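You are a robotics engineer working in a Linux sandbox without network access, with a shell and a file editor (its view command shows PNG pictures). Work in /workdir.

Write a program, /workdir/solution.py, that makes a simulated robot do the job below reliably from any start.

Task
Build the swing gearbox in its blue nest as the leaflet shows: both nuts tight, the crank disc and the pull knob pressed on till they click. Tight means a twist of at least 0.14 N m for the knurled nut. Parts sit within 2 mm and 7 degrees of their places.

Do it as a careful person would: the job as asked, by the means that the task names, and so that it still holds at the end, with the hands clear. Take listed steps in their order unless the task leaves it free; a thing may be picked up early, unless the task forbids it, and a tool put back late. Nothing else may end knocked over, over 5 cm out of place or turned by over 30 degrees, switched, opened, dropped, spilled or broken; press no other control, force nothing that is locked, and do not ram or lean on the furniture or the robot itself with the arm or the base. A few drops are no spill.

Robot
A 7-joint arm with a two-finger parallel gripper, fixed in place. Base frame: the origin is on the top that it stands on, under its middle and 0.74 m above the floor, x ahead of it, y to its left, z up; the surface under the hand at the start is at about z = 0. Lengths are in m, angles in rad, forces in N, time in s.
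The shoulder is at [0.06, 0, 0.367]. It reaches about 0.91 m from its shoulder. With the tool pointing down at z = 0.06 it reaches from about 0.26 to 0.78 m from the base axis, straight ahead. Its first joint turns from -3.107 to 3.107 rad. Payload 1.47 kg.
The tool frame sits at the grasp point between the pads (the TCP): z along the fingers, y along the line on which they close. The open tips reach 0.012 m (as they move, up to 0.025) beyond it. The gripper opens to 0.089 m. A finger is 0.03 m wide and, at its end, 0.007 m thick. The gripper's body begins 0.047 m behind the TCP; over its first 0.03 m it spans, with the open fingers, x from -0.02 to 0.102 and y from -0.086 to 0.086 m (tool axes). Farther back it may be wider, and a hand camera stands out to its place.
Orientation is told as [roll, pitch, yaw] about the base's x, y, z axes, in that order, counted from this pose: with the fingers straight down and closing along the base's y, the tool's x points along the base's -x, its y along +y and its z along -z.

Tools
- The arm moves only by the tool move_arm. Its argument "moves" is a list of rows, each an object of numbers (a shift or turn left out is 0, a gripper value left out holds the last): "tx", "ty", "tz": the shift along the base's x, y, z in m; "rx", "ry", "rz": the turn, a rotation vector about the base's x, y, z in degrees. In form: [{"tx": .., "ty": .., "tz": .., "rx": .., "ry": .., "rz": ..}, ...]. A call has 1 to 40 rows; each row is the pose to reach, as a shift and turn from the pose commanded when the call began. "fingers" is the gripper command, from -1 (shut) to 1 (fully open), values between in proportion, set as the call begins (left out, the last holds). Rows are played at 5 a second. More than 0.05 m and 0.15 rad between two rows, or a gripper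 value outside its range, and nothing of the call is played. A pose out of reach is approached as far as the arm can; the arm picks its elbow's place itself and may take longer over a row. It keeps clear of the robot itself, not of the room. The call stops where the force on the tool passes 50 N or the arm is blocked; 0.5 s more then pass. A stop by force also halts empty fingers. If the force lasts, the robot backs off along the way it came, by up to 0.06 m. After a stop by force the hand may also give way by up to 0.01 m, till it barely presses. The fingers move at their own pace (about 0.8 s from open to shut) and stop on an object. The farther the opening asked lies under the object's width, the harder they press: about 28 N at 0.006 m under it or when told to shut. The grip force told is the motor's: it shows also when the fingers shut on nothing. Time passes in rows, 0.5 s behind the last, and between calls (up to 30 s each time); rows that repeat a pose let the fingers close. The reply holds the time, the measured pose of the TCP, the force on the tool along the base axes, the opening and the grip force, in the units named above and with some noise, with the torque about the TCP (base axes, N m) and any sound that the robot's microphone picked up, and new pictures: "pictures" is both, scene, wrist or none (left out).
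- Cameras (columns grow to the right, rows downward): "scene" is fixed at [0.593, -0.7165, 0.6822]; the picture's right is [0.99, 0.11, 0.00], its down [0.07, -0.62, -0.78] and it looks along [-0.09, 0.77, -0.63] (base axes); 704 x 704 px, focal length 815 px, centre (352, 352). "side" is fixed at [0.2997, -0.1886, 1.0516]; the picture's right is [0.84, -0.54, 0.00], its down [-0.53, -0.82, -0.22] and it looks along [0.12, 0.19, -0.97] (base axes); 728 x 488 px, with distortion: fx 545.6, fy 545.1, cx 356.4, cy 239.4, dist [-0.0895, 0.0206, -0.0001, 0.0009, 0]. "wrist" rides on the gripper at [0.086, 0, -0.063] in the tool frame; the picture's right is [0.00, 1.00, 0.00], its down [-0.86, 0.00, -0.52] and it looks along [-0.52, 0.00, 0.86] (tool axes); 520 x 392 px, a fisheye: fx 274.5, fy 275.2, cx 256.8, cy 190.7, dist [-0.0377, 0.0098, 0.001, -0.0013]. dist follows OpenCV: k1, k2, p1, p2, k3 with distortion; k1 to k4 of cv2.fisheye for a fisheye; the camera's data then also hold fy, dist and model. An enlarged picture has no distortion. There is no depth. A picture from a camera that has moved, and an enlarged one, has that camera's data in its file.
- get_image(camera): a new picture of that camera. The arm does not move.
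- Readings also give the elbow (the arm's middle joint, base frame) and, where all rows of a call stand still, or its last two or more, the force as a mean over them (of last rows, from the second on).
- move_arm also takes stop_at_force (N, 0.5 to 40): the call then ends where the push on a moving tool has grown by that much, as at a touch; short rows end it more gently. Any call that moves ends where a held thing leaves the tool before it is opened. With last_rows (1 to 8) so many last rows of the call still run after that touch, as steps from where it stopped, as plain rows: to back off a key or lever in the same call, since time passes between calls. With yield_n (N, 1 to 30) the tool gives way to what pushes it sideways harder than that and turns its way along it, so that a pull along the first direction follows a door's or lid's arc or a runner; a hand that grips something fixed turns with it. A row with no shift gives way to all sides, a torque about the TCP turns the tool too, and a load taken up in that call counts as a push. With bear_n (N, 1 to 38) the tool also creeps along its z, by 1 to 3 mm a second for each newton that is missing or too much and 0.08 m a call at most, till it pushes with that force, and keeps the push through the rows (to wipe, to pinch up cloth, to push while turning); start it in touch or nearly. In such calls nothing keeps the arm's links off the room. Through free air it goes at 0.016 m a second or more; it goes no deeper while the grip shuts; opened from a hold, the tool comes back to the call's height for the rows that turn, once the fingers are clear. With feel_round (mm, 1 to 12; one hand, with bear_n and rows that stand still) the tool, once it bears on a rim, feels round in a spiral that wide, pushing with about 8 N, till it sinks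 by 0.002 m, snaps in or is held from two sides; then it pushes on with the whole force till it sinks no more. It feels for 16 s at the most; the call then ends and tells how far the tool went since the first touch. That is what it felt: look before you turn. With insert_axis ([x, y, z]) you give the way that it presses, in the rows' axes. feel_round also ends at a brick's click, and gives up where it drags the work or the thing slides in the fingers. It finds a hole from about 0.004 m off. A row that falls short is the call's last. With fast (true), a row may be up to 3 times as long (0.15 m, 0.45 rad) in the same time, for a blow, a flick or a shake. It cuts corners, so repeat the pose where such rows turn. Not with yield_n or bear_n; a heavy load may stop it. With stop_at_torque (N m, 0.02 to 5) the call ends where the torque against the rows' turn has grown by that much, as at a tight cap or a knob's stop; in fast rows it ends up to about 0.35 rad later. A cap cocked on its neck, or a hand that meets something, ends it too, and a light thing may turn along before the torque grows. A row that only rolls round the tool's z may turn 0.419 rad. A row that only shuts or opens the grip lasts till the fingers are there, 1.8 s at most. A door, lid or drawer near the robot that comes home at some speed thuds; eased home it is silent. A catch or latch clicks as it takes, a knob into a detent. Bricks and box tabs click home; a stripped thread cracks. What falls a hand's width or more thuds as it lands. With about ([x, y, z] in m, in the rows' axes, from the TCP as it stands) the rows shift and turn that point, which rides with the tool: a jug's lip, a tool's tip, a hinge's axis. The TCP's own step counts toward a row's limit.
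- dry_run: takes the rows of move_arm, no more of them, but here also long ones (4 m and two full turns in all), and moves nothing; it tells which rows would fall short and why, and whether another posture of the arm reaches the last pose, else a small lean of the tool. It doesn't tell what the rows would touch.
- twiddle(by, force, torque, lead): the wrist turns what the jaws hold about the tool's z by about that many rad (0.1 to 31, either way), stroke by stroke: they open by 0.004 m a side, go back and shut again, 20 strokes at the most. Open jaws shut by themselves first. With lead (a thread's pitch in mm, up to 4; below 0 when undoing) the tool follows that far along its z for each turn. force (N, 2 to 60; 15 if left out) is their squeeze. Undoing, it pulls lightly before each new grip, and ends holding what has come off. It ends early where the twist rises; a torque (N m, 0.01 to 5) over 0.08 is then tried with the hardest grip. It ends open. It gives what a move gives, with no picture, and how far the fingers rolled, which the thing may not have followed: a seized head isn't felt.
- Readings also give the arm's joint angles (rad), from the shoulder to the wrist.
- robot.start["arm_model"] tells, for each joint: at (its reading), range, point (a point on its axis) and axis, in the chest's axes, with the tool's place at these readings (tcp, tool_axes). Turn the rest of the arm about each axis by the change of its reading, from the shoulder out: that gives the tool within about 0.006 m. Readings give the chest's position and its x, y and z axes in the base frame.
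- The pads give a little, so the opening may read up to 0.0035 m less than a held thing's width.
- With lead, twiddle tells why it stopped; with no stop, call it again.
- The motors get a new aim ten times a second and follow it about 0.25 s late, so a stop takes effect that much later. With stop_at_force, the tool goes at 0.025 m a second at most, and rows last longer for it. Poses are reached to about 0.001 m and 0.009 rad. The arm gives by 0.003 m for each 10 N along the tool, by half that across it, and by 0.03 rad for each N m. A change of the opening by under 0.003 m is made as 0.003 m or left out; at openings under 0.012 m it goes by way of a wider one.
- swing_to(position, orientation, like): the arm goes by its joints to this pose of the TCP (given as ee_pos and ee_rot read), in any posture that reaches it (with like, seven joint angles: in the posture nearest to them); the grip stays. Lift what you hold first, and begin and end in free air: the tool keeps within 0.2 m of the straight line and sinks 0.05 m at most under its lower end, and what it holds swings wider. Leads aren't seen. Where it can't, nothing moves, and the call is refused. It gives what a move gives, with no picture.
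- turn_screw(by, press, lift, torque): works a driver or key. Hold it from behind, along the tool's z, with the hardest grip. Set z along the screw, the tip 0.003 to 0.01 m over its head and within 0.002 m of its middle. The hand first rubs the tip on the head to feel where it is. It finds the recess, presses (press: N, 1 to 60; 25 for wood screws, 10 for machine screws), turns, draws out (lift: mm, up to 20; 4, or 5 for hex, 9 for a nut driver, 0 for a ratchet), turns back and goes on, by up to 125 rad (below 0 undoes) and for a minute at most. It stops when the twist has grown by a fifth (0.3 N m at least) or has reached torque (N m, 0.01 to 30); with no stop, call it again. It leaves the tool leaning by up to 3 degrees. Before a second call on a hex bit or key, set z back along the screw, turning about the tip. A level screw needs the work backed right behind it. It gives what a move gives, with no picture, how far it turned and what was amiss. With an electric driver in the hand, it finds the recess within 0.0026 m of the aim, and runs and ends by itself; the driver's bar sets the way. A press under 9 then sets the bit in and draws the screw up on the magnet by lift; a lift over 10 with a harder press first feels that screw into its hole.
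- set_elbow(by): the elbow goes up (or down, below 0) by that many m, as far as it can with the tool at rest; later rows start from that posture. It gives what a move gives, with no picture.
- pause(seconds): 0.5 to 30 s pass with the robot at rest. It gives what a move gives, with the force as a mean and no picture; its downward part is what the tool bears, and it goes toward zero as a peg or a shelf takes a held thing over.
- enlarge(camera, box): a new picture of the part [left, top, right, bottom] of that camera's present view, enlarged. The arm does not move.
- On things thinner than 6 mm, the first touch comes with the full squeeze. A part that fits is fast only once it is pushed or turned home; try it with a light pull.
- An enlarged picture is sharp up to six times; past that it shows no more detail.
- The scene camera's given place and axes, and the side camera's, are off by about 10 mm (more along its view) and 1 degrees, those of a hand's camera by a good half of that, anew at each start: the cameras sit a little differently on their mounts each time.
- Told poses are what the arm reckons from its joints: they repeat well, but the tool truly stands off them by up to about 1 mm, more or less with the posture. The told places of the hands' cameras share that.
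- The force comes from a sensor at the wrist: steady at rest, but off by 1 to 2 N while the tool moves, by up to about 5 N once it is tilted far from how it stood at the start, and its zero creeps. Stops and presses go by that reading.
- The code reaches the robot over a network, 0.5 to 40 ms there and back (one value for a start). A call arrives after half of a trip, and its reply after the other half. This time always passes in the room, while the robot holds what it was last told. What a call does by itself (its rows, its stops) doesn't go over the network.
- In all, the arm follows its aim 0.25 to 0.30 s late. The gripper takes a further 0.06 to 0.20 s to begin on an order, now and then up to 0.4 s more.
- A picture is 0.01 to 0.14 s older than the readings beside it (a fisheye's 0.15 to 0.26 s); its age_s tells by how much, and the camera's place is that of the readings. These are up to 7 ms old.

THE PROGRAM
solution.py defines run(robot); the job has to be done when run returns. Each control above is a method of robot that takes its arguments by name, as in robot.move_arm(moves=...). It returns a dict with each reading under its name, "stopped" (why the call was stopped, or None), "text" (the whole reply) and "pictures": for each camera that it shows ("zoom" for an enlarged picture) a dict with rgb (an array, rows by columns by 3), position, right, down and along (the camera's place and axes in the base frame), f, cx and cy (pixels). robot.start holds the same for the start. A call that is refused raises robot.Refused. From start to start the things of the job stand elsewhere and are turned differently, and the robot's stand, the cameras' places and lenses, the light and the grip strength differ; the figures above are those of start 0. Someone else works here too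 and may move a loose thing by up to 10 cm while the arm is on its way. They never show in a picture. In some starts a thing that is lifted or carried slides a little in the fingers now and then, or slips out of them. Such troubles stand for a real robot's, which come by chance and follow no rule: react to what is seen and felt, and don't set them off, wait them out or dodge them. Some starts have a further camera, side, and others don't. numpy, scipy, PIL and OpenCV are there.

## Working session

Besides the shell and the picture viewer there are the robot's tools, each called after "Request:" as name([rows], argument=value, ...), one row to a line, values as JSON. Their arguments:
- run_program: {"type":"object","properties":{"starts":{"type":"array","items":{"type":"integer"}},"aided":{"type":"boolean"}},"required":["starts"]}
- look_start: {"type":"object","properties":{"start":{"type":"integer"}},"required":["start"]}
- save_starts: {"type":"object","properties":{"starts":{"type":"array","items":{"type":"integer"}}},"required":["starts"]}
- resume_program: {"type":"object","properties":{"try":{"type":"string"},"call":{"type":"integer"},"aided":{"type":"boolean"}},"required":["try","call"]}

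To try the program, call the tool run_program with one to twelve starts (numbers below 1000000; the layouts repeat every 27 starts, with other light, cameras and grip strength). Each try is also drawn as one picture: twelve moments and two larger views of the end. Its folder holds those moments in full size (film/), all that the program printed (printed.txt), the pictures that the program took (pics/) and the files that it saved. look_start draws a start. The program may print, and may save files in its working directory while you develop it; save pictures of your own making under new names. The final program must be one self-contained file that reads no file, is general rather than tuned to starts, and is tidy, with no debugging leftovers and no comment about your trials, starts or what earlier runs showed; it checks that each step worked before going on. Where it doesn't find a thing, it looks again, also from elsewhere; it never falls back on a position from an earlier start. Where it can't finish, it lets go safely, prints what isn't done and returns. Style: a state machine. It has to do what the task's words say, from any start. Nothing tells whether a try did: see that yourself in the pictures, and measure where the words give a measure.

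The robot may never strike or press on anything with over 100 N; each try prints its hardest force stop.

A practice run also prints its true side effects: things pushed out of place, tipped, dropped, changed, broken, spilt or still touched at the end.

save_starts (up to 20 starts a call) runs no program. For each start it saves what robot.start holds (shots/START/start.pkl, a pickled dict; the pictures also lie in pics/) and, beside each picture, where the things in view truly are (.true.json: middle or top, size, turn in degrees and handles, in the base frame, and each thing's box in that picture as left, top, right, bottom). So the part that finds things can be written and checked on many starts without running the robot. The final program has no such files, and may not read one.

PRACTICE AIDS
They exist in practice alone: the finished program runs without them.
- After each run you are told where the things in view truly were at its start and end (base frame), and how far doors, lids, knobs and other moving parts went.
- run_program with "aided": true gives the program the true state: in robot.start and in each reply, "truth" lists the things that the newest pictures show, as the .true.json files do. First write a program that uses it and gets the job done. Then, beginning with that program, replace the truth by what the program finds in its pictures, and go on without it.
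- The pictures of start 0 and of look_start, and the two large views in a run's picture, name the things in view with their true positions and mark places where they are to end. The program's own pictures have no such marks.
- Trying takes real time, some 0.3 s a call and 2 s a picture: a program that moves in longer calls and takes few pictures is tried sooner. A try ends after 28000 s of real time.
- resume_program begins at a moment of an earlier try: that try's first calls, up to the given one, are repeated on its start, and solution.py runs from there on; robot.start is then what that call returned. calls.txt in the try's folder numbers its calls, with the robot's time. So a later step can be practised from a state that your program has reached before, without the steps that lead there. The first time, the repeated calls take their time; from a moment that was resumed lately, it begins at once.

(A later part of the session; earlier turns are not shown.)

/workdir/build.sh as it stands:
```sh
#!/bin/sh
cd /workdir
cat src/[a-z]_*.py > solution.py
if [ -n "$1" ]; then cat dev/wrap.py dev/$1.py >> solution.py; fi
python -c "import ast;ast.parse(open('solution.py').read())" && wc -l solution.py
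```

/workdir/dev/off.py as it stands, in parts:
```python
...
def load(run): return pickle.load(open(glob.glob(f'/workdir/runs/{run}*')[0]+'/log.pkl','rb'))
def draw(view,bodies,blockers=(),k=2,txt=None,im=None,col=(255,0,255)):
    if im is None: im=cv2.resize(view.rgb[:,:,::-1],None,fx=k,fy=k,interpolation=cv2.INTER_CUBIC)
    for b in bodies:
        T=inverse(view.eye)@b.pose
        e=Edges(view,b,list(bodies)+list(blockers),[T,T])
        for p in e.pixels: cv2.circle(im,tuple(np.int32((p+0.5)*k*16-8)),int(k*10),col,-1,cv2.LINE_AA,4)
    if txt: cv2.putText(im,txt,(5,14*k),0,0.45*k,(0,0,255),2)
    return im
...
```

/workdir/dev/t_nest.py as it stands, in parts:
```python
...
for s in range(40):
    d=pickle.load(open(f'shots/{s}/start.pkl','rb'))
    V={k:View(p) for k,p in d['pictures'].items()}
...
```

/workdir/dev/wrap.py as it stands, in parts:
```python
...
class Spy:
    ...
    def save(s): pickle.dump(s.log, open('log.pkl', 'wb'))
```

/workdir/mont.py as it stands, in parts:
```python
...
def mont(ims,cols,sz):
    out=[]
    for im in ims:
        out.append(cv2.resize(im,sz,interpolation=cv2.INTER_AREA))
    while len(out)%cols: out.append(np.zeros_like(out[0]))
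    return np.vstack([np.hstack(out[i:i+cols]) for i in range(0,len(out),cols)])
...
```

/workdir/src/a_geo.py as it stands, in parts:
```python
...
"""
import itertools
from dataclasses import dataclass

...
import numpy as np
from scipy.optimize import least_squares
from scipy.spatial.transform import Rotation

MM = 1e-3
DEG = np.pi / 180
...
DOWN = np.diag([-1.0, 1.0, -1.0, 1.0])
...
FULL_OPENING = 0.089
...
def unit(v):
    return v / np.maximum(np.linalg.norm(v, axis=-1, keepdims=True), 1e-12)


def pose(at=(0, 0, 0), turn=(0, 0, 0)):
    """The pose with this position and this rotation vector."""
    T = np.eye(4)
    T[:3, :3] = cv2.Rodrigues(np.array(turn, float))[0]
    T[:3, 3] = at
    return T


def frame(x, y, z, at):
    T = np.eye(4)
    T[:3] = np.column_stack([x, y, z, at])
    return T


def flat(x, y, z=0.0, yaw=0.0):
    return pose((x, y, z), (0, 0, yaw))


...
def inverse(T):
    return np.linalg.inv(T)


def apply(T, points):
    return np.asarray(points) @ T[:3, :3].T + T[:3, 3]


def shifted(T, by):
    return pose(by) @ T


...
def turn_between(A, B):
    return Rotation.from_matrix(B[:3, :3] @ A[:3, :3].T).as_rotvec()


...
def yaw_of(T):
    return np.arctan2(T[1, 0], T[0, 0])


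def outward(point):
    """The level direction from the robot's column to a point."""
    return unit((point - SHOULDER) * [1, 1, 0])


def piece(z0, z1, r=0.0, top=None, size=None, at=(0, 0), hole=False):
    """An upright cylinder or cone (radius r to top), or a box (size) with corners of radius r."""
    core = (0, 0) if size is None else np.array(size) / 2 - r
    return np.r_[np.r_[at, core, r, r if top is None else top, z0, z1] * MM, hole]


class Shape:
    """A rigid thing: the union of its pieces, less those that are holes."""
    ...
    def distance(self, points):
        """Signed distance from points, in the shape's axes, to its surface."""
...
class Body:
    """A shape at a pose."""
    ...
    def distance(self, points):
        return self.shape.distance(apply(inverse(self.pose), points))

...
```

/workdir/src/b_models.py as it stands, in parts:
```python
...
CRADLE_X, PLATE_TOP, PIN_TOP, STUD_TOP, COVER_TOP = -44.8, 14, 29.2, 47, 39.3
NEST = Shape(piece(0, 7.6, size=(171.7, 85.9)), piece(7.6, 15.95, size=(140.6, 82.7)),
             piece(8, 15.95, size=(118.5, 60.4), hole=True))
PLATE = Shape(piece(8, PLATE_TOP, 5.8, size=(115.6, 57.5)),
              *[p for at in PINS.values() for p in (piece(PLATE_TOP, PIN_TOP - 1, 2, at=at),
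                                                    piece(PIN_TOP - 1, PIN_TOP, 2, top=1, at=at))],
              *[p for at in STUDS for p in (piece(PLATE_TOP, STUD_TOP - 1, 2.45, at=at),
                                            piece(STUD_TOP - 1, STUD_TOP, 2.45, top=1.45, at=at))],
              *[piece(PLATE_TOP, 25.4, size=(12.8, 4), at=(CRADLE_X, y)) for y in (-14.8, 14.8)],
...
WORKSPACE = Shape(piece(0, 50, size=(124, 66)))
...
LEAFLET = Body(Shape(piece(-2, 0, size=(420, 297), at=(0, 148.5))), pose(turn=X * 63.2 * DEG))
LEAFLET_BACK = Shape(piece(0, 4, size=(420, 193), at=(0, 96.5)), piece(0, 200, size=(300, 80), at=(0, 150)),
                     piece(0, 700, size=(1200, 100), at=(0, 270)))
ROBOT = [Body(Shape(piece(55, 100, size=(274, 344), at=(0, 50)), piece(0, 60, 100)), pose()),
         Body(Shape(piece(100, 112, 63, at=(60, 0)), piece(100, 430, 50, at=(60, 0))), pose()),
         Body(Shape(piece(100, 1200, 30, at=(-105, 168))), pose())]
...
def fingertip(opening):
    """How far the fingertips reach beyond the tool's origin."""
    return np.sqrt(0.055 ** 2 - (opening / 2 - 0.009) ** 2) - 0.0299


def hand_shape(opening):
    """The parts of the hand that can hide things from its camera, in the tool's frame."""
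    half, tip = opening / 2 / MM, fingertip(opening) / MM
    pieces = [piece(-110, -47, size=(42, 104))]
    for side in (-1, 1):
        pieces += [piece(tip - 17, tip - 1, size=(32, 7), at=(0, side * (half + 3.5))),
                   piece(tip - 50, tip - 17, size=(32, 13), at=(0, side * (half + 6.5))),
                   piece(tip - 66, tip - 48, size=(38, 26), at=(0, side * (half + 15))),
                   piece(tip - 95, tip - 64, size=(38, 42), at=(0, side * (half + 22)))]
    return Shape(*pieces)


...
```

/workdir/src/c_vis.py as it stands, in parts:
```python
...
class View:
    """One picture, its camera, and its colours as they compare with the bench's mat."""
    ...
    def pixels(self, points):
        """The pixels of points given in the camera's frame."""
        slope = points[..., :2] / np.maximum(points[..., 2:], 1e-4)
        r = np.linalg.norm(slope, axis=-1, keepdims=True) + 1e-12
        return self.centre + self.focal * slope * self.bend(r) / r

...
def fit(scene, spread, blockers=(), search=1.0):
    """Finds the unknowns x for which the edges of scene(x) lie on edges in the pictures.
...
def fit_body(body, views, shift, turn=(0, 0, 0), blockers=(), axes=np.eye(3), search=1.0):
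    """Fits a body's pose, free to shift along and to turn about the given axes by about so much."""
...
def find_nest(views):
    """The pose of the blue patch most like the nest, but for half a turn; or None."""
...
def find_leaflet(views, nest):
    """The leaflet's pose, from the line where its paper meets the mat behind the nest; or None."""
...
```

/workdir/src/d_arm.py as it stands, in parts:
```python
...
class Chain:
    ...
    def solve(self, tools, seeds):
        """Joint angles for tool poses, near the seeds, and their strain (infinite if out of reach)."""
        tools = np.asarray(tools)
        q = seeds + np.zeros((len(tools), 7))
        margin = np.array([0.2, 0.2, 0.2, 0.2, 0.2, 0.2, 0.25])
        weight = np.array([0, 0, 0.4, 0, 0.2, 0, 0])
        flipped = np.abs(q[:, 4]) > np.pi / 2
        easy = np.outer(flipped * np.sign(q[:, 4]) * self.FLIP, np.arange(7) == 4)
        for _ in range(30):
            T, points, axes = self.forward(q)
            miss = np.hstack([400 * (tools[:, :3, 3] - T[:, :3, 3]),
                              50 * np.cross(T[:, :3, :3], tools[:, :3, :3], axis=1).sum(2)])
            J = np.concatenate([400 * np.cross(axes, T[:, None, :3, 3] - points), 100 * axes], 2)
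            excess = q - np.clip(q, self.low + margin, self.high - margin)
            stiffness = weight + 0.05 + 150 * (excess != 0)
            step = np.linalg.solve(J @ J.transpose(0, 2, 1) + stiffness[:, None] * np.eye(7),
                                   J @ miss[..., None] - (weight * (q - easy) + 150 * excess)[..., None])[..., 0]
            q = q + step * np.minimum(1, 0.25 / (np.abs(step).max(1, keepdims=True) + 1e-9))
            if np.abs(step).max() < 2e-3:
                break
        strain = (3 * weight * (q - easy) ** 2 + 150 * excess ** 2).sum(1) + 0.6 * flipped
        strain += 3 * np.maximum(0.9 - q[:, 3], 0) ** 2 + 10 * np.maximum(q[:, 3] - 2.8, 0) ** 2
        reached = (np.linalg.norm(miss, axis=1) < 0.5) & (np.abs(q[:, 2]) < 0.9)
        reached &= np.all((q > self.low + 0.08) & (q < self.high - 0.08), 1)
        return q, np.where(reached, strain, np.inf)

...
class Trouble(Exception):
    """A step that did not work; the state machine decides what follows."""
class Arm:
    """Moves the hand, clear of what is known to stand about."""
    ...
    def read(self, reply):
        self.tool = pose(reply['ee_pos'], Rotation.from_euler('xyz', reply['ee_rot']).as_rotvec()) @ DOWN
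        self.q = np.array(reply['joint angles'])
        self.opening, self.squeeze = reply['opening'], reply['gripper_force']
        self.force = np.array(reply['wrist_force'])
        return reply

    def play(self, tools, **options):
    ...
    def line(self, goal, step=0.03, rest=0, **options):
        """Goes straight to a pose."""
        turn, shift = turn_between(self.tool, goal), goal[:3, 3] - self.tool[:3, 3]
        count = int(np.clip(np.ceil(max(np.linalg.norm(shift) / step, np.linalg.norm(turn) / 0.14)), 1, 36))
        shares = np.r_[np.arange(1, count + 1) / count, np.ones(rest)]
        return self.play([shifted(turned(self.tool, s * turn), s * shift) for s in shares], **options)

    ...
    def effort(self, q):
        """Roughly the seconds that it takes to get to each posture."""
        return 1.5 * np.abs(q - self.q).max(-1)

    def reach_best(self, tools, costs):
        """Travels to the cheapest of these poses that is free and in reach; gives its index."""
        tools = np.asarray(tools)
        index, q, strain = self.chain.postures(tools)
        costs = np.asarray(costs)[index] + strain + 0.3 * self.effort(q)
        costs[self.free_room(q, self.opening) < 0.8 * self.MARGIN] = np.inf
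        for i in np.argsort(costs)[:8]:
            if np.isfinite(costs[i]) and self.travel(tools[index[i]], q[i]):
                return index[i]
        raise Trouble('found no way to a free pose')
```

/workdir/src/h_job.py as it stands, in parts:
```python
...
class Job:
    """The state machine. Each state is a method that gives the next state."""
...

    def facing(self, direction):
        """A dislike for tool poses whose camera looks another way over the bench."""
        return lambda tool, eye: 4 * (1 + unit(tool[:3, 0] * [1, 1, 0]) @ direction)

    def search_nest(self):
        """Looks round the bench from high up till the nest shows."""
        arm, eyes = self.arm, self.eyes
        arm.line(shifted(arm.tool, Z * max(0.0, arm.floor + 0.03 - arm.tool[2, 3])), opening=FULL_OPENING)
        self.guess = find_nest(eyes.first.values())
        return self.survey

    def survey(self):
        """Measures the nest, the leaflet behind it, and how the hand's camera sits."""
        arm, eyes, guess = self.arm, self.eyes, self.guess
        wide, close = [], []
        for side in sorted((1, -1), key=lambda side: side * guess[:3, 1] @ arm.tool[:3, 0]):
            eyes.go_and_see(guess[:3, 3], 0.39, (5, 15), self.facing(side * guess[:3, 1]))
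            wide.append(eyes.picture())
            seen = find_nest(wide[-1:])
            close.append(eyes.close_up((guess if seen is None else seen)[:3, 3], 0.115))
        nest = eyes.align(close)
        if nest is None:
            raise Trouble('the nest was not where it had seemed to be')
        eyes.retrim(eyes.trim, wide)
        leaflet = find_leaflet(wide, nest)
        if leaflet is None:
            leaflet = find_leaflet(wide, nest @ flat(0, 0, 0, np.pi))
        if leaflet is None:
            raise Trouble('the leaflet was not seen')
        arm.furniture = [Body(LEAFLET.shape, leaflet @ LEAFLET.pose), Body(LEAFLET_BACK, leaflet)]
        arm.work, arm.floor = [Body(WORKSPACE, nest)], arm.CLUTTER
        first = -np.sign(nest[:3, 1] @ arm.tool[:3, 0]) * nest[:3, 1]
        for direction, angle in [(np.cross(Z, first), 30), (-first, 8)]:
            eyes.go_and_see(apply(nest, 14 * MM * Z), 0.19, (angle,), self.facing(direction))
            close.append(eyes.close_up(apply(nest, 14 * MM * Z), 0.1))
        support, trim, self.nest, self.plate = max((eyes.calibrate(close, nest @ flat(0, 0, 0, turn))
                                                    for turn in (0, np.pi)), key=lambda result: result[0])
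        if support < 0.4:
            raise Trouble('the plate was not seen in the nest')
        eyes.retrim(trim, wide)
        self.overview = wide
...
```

View /workdir/view/a.png

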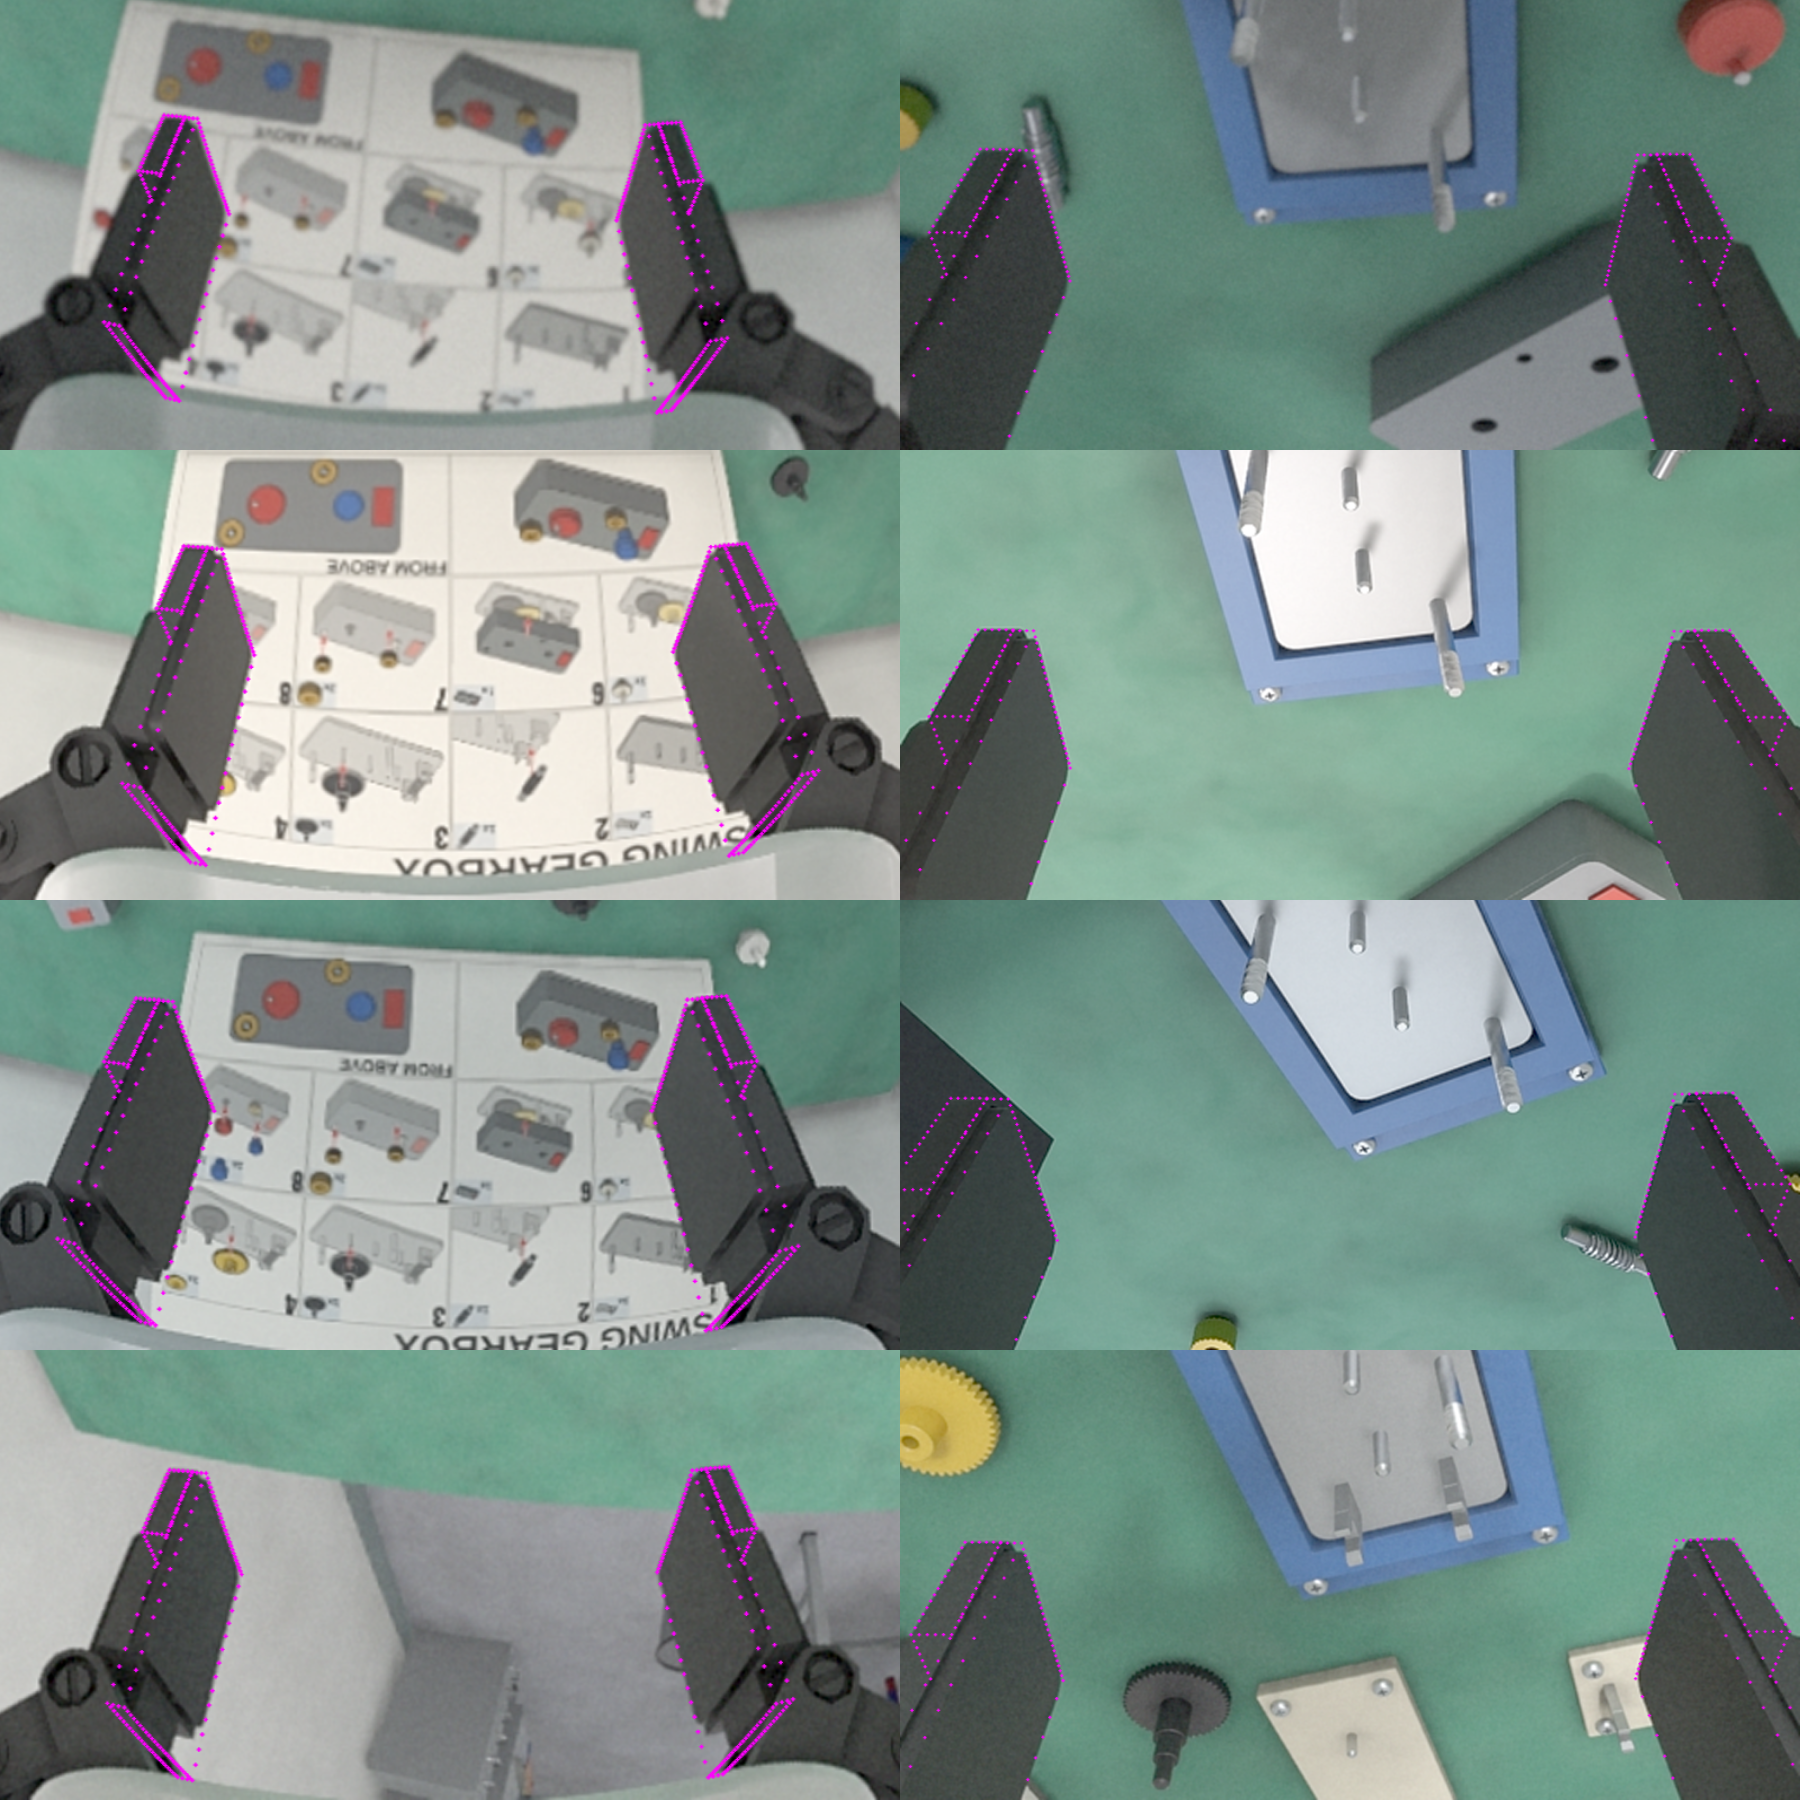

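```bash
cd /workdir; python - <<'E'
s=open('src/b_models.py').read()
s=s.replace('''def hand_shape(opening):''','''def fingers_shape(opening):
    """The ends of the fingers, exactly enough to measure by, in the tool's frame."""
    half, tip = opening / 2 / MM, fingertip(opening) / MM - 0.4
    return Shape(*[piece(tip - length, tip, size=(29.1, thick), at=(0, side * (half + thick / 2)))
                   for side in (-1, 1) for length, thick in [(15, 7.6), (40, 2.8)]])


def hand_shape(opening):''')
open('src/b_models.py','w').write(s)
E
cat > dev/t_f2.py <<'E'
from dev.off import *
import copy
ims=[]
for s in range(40):
    d=pickle.load(open(f'shots/{s}/start.pkl','rb')); t=time.time()
    class R: start=d
    j=Job(R); b=copy.copy(j.eyes.lens); b.hand=[]
    F=Body(fingers_shape(j.arm.opening),b.tool)
    x,sp=fit(lambda x:[(b,b.told@pose(x[:3],x[3:]),F)],[6e-3,6e-3,9e-3]+[0.5*DEG]*3)
    b.eye=b.told@pose(x[:3],x[3:]); print(s,j.arm.opening,x[:3]/MM,x[3:]/DEG,round(sp,2),round(time.time()-t,2))
    im=cv2.resize((255*(b.rgb[:,:,::-1]/255.)**0.6).astype(np.uint8),None,fx=2,fy=2,interpolation=cv2.INTER_CUBIC)
    ims.append(draw(b,[F],im=im)[400:,160:-160]); cv2.putText(ims[-1],str(s),(300,60),0,2,(0,0,255),3)
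cv2.imwrite('view/a.png',mont(ims,5,(390,210)))
E
python -m dev.t_f2
```

```text
0 0.0887 [ 2.77  0.8  -4.02] [-0.21 -0.5   0.17] 0.6 0.15
1 0.0888 [ 1.47 -0.81  7.31] [-0.13  0.09  0.01] 0.59 0.11
2 0.0888 [  3.78  -4.13 -16.45] [ 0.06  0.08 -0.37] 0.59 0.11
3 0.0889 [-4.62 -2.27  4.11] [-0.06  0.12 -0.42] 0.61 0.1
4 0.0888 [0.42 2.58 4.38] [-0.11  0.03 -0.05] 0.54 0.1
5 0.0888 [-5.95  2.24 -2.27] [-0.27  0.07 -0.29] 0.61 0.1
6 0.0888 [ 0.28 -3.35 -0.04] [-0.19  0.21 -0.53] 0.6 0.1
7 0.0888 [-2.18 -0.36  1.32] [-0.15  0.18 -0.1 ] 0.58 0.1
8 0.0889 [1.45 2.68 3.42] [-0.23  0.22  0.41] 0.57 0.1
9 0.0889 [-4.24 -1.96  1.29] [-0.15  0.23  0.41] 0.61 0.1
10 0.0888 [-3.83 -1.77  6.48] [ 0.2  -0.2   0.25] 0.61 0.09
11 0.0887 [-3.9   4.   -9.25] [-0.35  0.11  0.53] 0.6 0.1
12 0.0888 [-0.62 -2.05 -2.61] [-0.15  0.01  0.6 ] 0.6 0.09
13 0.0888 [-1.76 -1.75 -2.53] [-0.15  0.02  0.27] 0.58 0.09
14 0.0888 [ 1.26 -3.43 -4.9 ] [-0.07 -0.05 -0.05] 0.61 0.1
15 0.0888 [ 7.71  1.39 14.95] [ 0.31 -0.23  0.15] 0.58 0.1
16 0.0887 [-3.57  2.22 16.02] [-0.02  0.    0.18] 0.6 0.1
17 0.0888 [ 0.85 -0.85 -0.48] [-0.25  0.08  0.  ] 0.62 0.09
18 0.0887 [ 3.01 -4.14 16.06] [0.07 0.41 0.76] 0.64 0.09
19 0.0888 [-0.69 -2.98 -5.94] [-0.31  0.18 -0.19] 0.57 0.09
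20 0.0889 [1.61 1.29 1.41] [-0.17  0.02  0.01] 0.58 0.1
21 0.0887 [ -2.48   5.11 -14.34] [-0.41  0.39 -0.09] 0.64 0.1
22 0.0887 [-0.14  2.31  8.21] [-0.21  0.05  0.86] 0.54 0.09
23 0.089 [-2.29 -2.01  2.09] [-0.35  0.07  0.4 ] 0.62 0.09
24 0.0888 [-2.27  2.79  4.42] [-0.26 -0.03 -0.04] 0.63 0.1
25 0.0888 [-4.28  3.25 -6.21] [-0.26  0.16 -0.11] 0.62 0.1
26 0.0887 [ 2.4   2.25 -2.06] [-0.04 -0.47 -0.44] 0.57 0.12
27 0.0887 [-5.33 -0.23  9.98] [-0.02  0.57  0.49] 0.61 0.1
28 0.0887 [-0.01  5.64  3.75] [-0.33 -0.25 -0.12] 0.61 0.11
29 0.0887 [-0.82  4.87 -2.56] [-0.17 -0.09 -0.44] 0.54 0.1
30 0.0888 [-0.21  3.43  7.05] [-0.21  0.05  0.48] 0.61 0.1
31 0.0887 [-4.8   2.46  2.73] [-0.03  0.31 -0.17] 0.58 0.09
32 0.0887 [ 1.8  -3.04  9.9 ] [-0.05  0.14  0.34] 0.59 0.09
33 0.0888 [-0.92 -0.53  0.65] [-0.18 -0.02 -0.32] 0.59 0.09
34 0.0887 [-5.47  1.33  2.66] [-0.27 -0.13 -0.2 ] 0.58 0.09
35 0.0888 [-0.38  0.17  8.61] [-0.05  0.41  0.42] 0.6 0.1
36 0.0888 [-0.86  0.21  5.85] [-0.1  -0.17  0.01] 0.6 0.09
37 0.0887 [-6.89 -2.24  5.68] [-0.01 -0.2   0.01] 0.58 0.1
38 0.0889 [7.03 3.38 4.27] [ 0.   -0.1  -0.24] 0.59 0.1
39 0.0889 [ 0.78  2.98 -1.42] [-0.17  0.11 -0.26] 0.6 0.1
```

View /workdir/view/a.png

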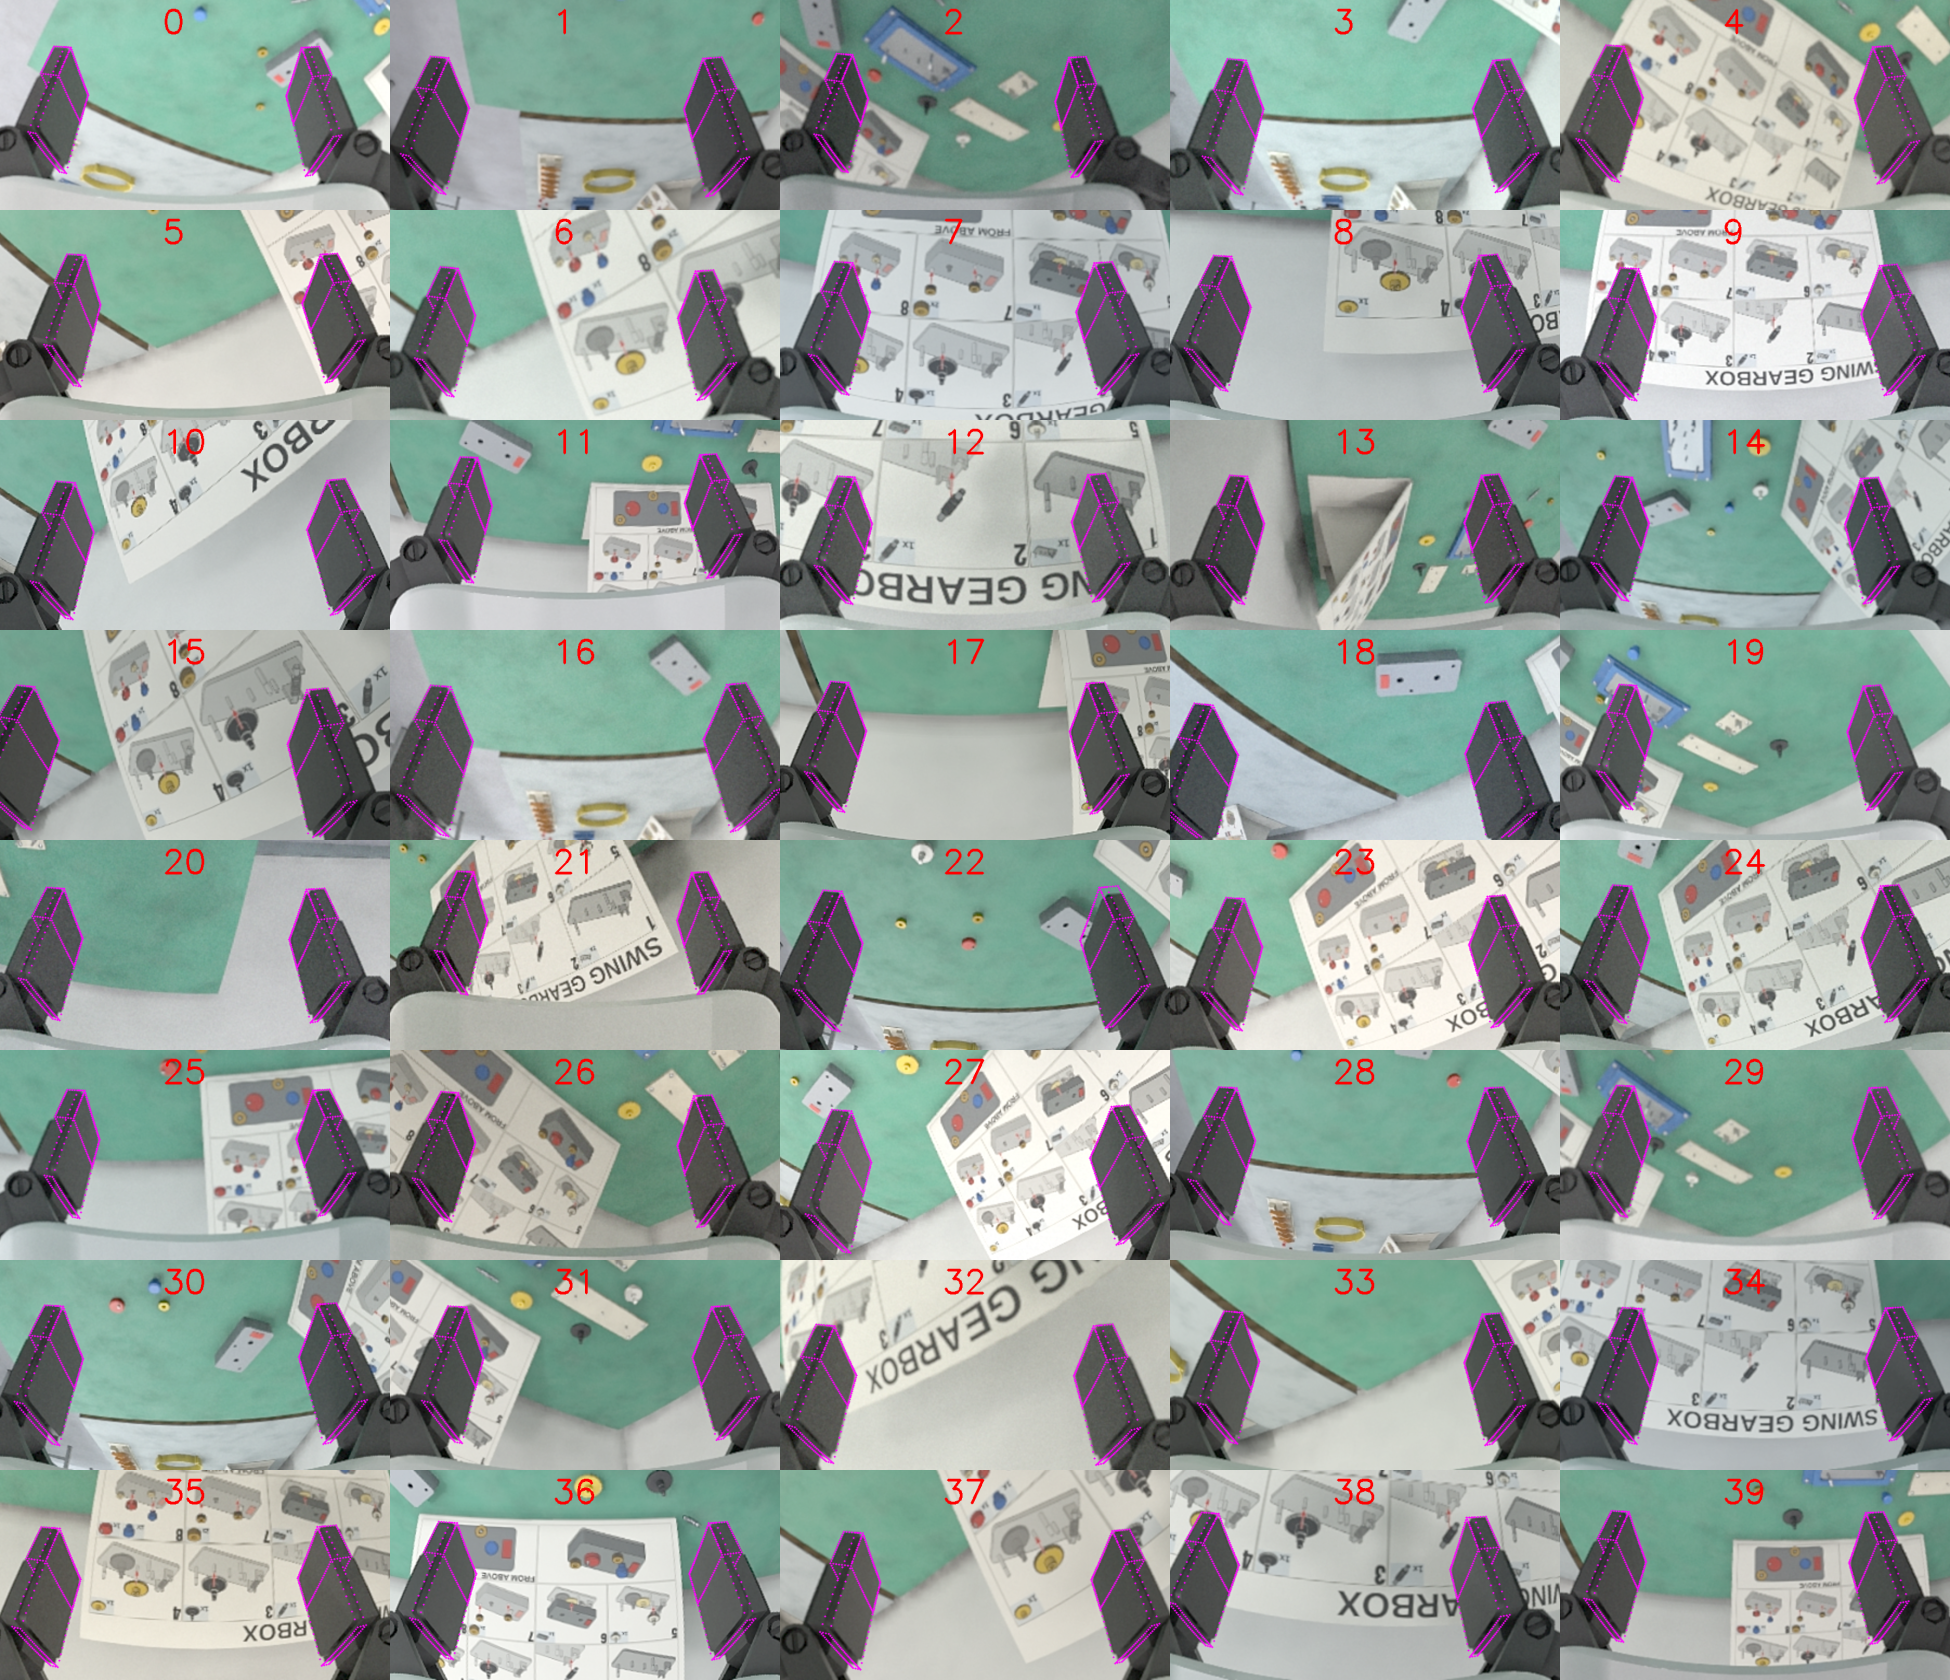

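```bash
cd /workdir; python - <<'E'
s=open('src/b_models.py').read()
s=s.replace('''    return Shape(*[piece(tip - length, tip, size=(29.1, thick), at=(0, side * (half + thick / 2)))
                   for side in (-1, 1) for length, thick in [(15, 7.6), (40, 2.8)]])''','''    return Shape(*[piece(tip - length, tip, size=(29.1, thick), at=(0, side * (half + out)))
                   for side in (-1, 1) for length, thick, out in [(15, 4.8, 5.2), (40, 2.8, 1.4)]])''')
open('src/b_models.py','w').write(s)
s=open('src/a_geo.py').read()
s=s.replace("from scipy.optimize import least_squares\n","").replace("import itertools\n","import copy\nimport itertools\n")
open('src/a_geo.py','w').write(s)
E
cat > src/e_eyes.py <<'E'


# ---------------------------------------------------------------- the cameras

class Eyes:
    """Takes pictures, and brings the hand's camera to where it sees a point."""

    def __init__(self, robot, arm):
        self.robot, self.arm = robot, arm
        self.first = {name: View(picture) for name, picture in robot.start['pictures'].items()}
        self.lens = self.first['wrist']
        self.fixed = [name for name in self.first if name != 'wrist']
        self.mount = inverse(arm.tool) @ self.lens.told     # the hand's camera in the tool's frame, as told
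        self.trim = pose()                                  # and how it really sits against that
        self.on_hand(self.lens)
        self.trim_by_fingers([self.lens])

    def on_hand(self, view):
        view.eye = view.told @ self.trim
        view.tool, view.opening = view.told @ inverse(self.mount), self.arm.opening
        view.hand = [Body(hand_shape(view.opening), view.tool)]
        return view

    def picture(self, camera='wrist'):
        if camera != 'wrist':
            return View(self.robot.get_image(camera=camera)['pictures'][camera], self.first[camera].mat)
        self.arm.rest()
        return self.on_hand(View(self.robot.get_image(camera=camera)['pictures'][camera], self.lens.mat))

    def close_up(self, point, radius):
        """An enlarged picture, by the hand's camera, of a ball round a point."""
        self.arm.rest()
        seen = apply(inverse(self.arm.tool @ self.mount @ self.trim), point)
        half = np.clip(self.lens.focal[0] * np.arctan(radius / np.linalg.norm(seen)), 44, self.lens.size[1] / 2 - 2)
        middle = np.clip(self.lens.pixels(seen), half, self.lens.size - half)
        reply = self.robot.enlarge(camera='wrist', box=np.r_[middle - half, middle + half].tolist())
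        return self.on_hand(View(reply['pictures']['zoom'], self.lens.mat))

    def go_and_see(self, point, distance, angles, dislike=lambda tool: 0.0):
        """Brings the camera to that distance from a point, which it sees at one of these angles to the tool."""
        tools, eyes, costs = [], [], []
        for yaw, angle, lean in itertools.product(np.arange(0, 360, 20), angles, (-30, -15, 0, 15, 30, 45)):
            tool = pose(turn=np.cross(outward(point), Z) * lean * DEG) @ flat(0, 0, 0, yaw * DEG) @ DOWN
            sight = tool[:3, :3] @ [-np.sin(angle * DEG), 0, np.cos(angle * DEG)]
            eyes.append(point - distance * sight)
            tools.append(shifted(tool, eyes[-1] - apply(tool, self.mount[:3, 3])))
            costs.append(0.03 * abs(lean) + 10 * max(0, 0.75 + sight[2]) + dislike(tools[-1]))
        lines = np.linspace(eyes, np.tile(point, (len(eyes), 1)), 40)[:-5]
        for body in self.arm.furniture + ROBOT:
            costs = np.where(body.distance(lines).min(0) < 12 * MM, np.inf, costs)
        self.arm.reach_best(tools, costs)

    def retrim(self, trim, views):
        self.trim = trim
        for view in views:
            view.eye = view.told @ trim

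    @staticmethod
    def finger_sights(views):
        """The views without the hand that hides things, each with the fingers that it shows."""
        sights = [(copy.copy(view), Body(fingers_shape(view.opening), view.tool)) for view in views]
        for view, _ in sights:
            view.hand = []
        return sights

    def trim_by_fingers(self, views):
        """Finds roughly how the camera sits, from where it sees the fingers."""
        sights = self.finger_sights(views)
        x, _ = fit(lambda x: [(view, view.told @ pose(x[:3], x[3:]), fingers) for view, fingers in sights],
                   np.r_[5 * MM, 5 * MM, 10 * MM, [0.5 * DEG] * 3])
        self.retrim(pose(x[:3], x[3:]), views)

    def calibrate(self, views, wide, nest):
        """Fits how the camera sits, and the poses of the nest and its plate, to views from several sides."""
        sights = self.finger_sights(wide + views[-1:])

        def moved(x):
            base = nest @ flat(x[6], x[7], x[8], x[9])
            return self.trim @ pose(x[:3], x[3:6]), Body(NEST, base), Body(PLATE, base @ flat(x[10], x[11], 0, x[12]))

        def scene(x):
            trim, *bodies = moved(x)
            return ([(view, shifted(view.told @ trim, drift), body)
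                     for view, drift in zip(views, x[13:].reshape(-1, 3)) for body in bodies]
                    + [(view, view.told @ trim, fingers) for view, fingers in sights])

        spread = np.r_[[MM] * 3, [0.5 * DEG] * 3, [1.5 * MM] * 3, 0.5 * DEG, 0.7 * MM, 0.7 * MM, 0.6 * DEG,
                       [0.5 * MM] * 3 * len(views)]
        x, support = fit(scene, spread, [Body(NEST, nest), Body(PLATE, nest)])
        return support, *moved(x)
E
python - <<'E'
s=open('/workdir/src/d_arm.py').read()
s=s.replace('''        self.force = np.array(reply['wrist_force'])
        return reply
''','''        self.force, self.still = np.array(reply['wrist_force']), False
        return reply

    def rest(self):
        """Lets the arm come to rest, as a picture is older than the readings beside it."""
        if not self.still:
            self.read(self.robot.pause(seconds=0.5))
            self.still = True
''')
s=s.replace("strain = (3 * weight * (q - easy) ** 2 + 150 * excess ** 2).sum(1) + 0.6 * flipped","strain = (3 * weight * (q - easy) ** 2 + 150 * excess ** 2).sum(1) + 0.3 * flipped")
s=s.replace('''        """Roughly the seconds that it takes to get to each posture."""
        return 1.5 * np.abs(q - self.q).max(-1)''','''        """How much of a way it is to each posture; a flip of the wrist counts extra."""
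        return 0.45 * np.abs(q - self.q).max(-1) + 1.5 * (np.abs(q[:, 4] - self.q[4]) > 1.5)''')
s=s.replace("strain + 0.3 * self.effort(q)","strain + self.effort(q)")
open('/workdir/src/d_arm.py','w').write(s)
s=open('/workdir/src/h_job.py').read()
s=s[:s.index('    def facing')]+'''    def facing(self, direction):
        """A dislike for tool poses whose camera looks another way over the bench."""
        return lambda tool: 8 * (1 + unit(tool[:3, 0] * [1, 1, 0]) @ direction)

    def search_nest(self):
        """Looks round the bench from high up till the nest shows."""
        arm, eyes = self.arm, self.eyes
        arm.line(shifted(arm.tool, Z * max(0.0, arm.floor + 0.03 - arm.tool[2, 3])), opening=FULL_OPENING)
        self.guess = find_nest(eyes.first.values())
        return self.survey

    def fence_off(self, views, nest):
        """Finds the leaflet, on either long side of the nest; from then on the hand may go low."""
        for turn in (0, np.pi):
            leaflet = find_leaflet(views, nest @ flat(0, 0, 0, turn))
            if leaflet is not None:
                self.arm.furniture = [Body(LEAFLET.shape, leaflet @ LEAFLET.pose), Body(LEAFLET_BACK, leaflet)]
                self.arm.work, self.arm.floor = [Body(WORKSPACE, nest)], Arm.CLUTTER
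                return
        raise Trouble('the leaflet was not seen')

    def survey(self):
        """Measures the nest, the leaflet behind it, and how the hand's camera sits."""
        arm, eyes, nest = self.arm, self.eyes, self.guess
        wide, close = [], []
        for side in sorted((nest[:3, 1], -nest[:3, 1]), key=lambda side: side @ arm.tool[:3, 0]):
            eyes.go_and_see(nest[:3, 3], 0.39, (10, 20), self.facing(side))
            wide.append(eyes.picture())
            nest = find_nest(wide[-1:])
            if nest is None:
                raise Trouble('the nest was not where it had seemed to be')
            close.append(eyes.close_up(nest[:3, 3], 0.115))
        eyes.trim_by_fingers([eyes.lens, *wide])
        eyes.retrim(eyes.trim, close)
        nest = fit_body(Body(NEST, nest), close, (3 * MM, 3 * MM, MM), (0, 0, 2 * DEG))[0].pose
        self.fence_off(wide, nest)
        eyes.go_and_see(apply(nest, PLATE_TOP * MM * Z), 0.18, (30,))
        close.append(eyes.close_up(apply(nest, PLATE_TOP * MM * Z), 0.1))
        support, trim, self.nest, self.plate = max((eyes.calibrate(close, wide, nest @ flat(0, 0, 0, turn))
                                                    for turn in (0, np.pi)), key=lambda result: result[0])
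        if support < 0.4:
            raise Trouble('the plate was not seen in the nest')
        eyes.retrim(trim, wide)
        self.fence_off(wide, self.nest.pose)
        self.overview = wide
        print('trim', trim[:3, 3] / MM, turn_between(pose(), trim) / DEG, support, self.plate.pose[:3, 3], yaw_of(self.plate.pose) / DEG)
'''
open('/workdir/src/h_job.py','w').write(s)
E
cat > dev/r2.py <<'E'
def run(robot):
    spy = Spy(robot)
    try:
        job = Job(spy)
        job.search_nest(); job.survey()
        T = []
        for n, k, r in spy.log:
            for t in r.get('truth', []):
                if t['name'] not in ('gearbox plate', 'gearbox leaflet') and not any(u['name'] == t['name'] and (t['name'] != 'knurled nut' or np.linalg.norm(np.array(u['centre']) - t['centre']) < 0.01) for u in T): T.append(t)
        while T:
            t = min(T, key=lambda t: np.linalg.norm(t['centre'] - job.arm.tool[:3, 3])); T = [u for u in T if u is not t]
            c = np.array(t['centre']); print('PART', t['name'], c)
            try:
                big = 'cover' in t['name']
                job.eyes.go_and_see(c, 0.19, (5, 12)); job.eyes.close_up(c, 0.09 if big else 0.065); spy.log[-1][1]['tag'] = (t, 0)
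                job.eyes.go_and_see(c, 0.155, (33,)); job.eyes.close_up(c, 0.075 if big else 0.04); spy.log[-1][1]['tag'] = (t, 1)
            except Trouble as e: print('TROUBLE', e)
    except Exception: traceback.print_exc(file=__import__('sys').stdout)
    spy.save()
E
sed -i 's/if .ee_pos. in r:$/if "ee_pos" in r and (VERBOSE or r["stopped"]):/' dev/wrap.py; sed -i '3i VERBOSE = False' dev/wrap.py
./build.sh r2
```

```text
960 solution.py
```

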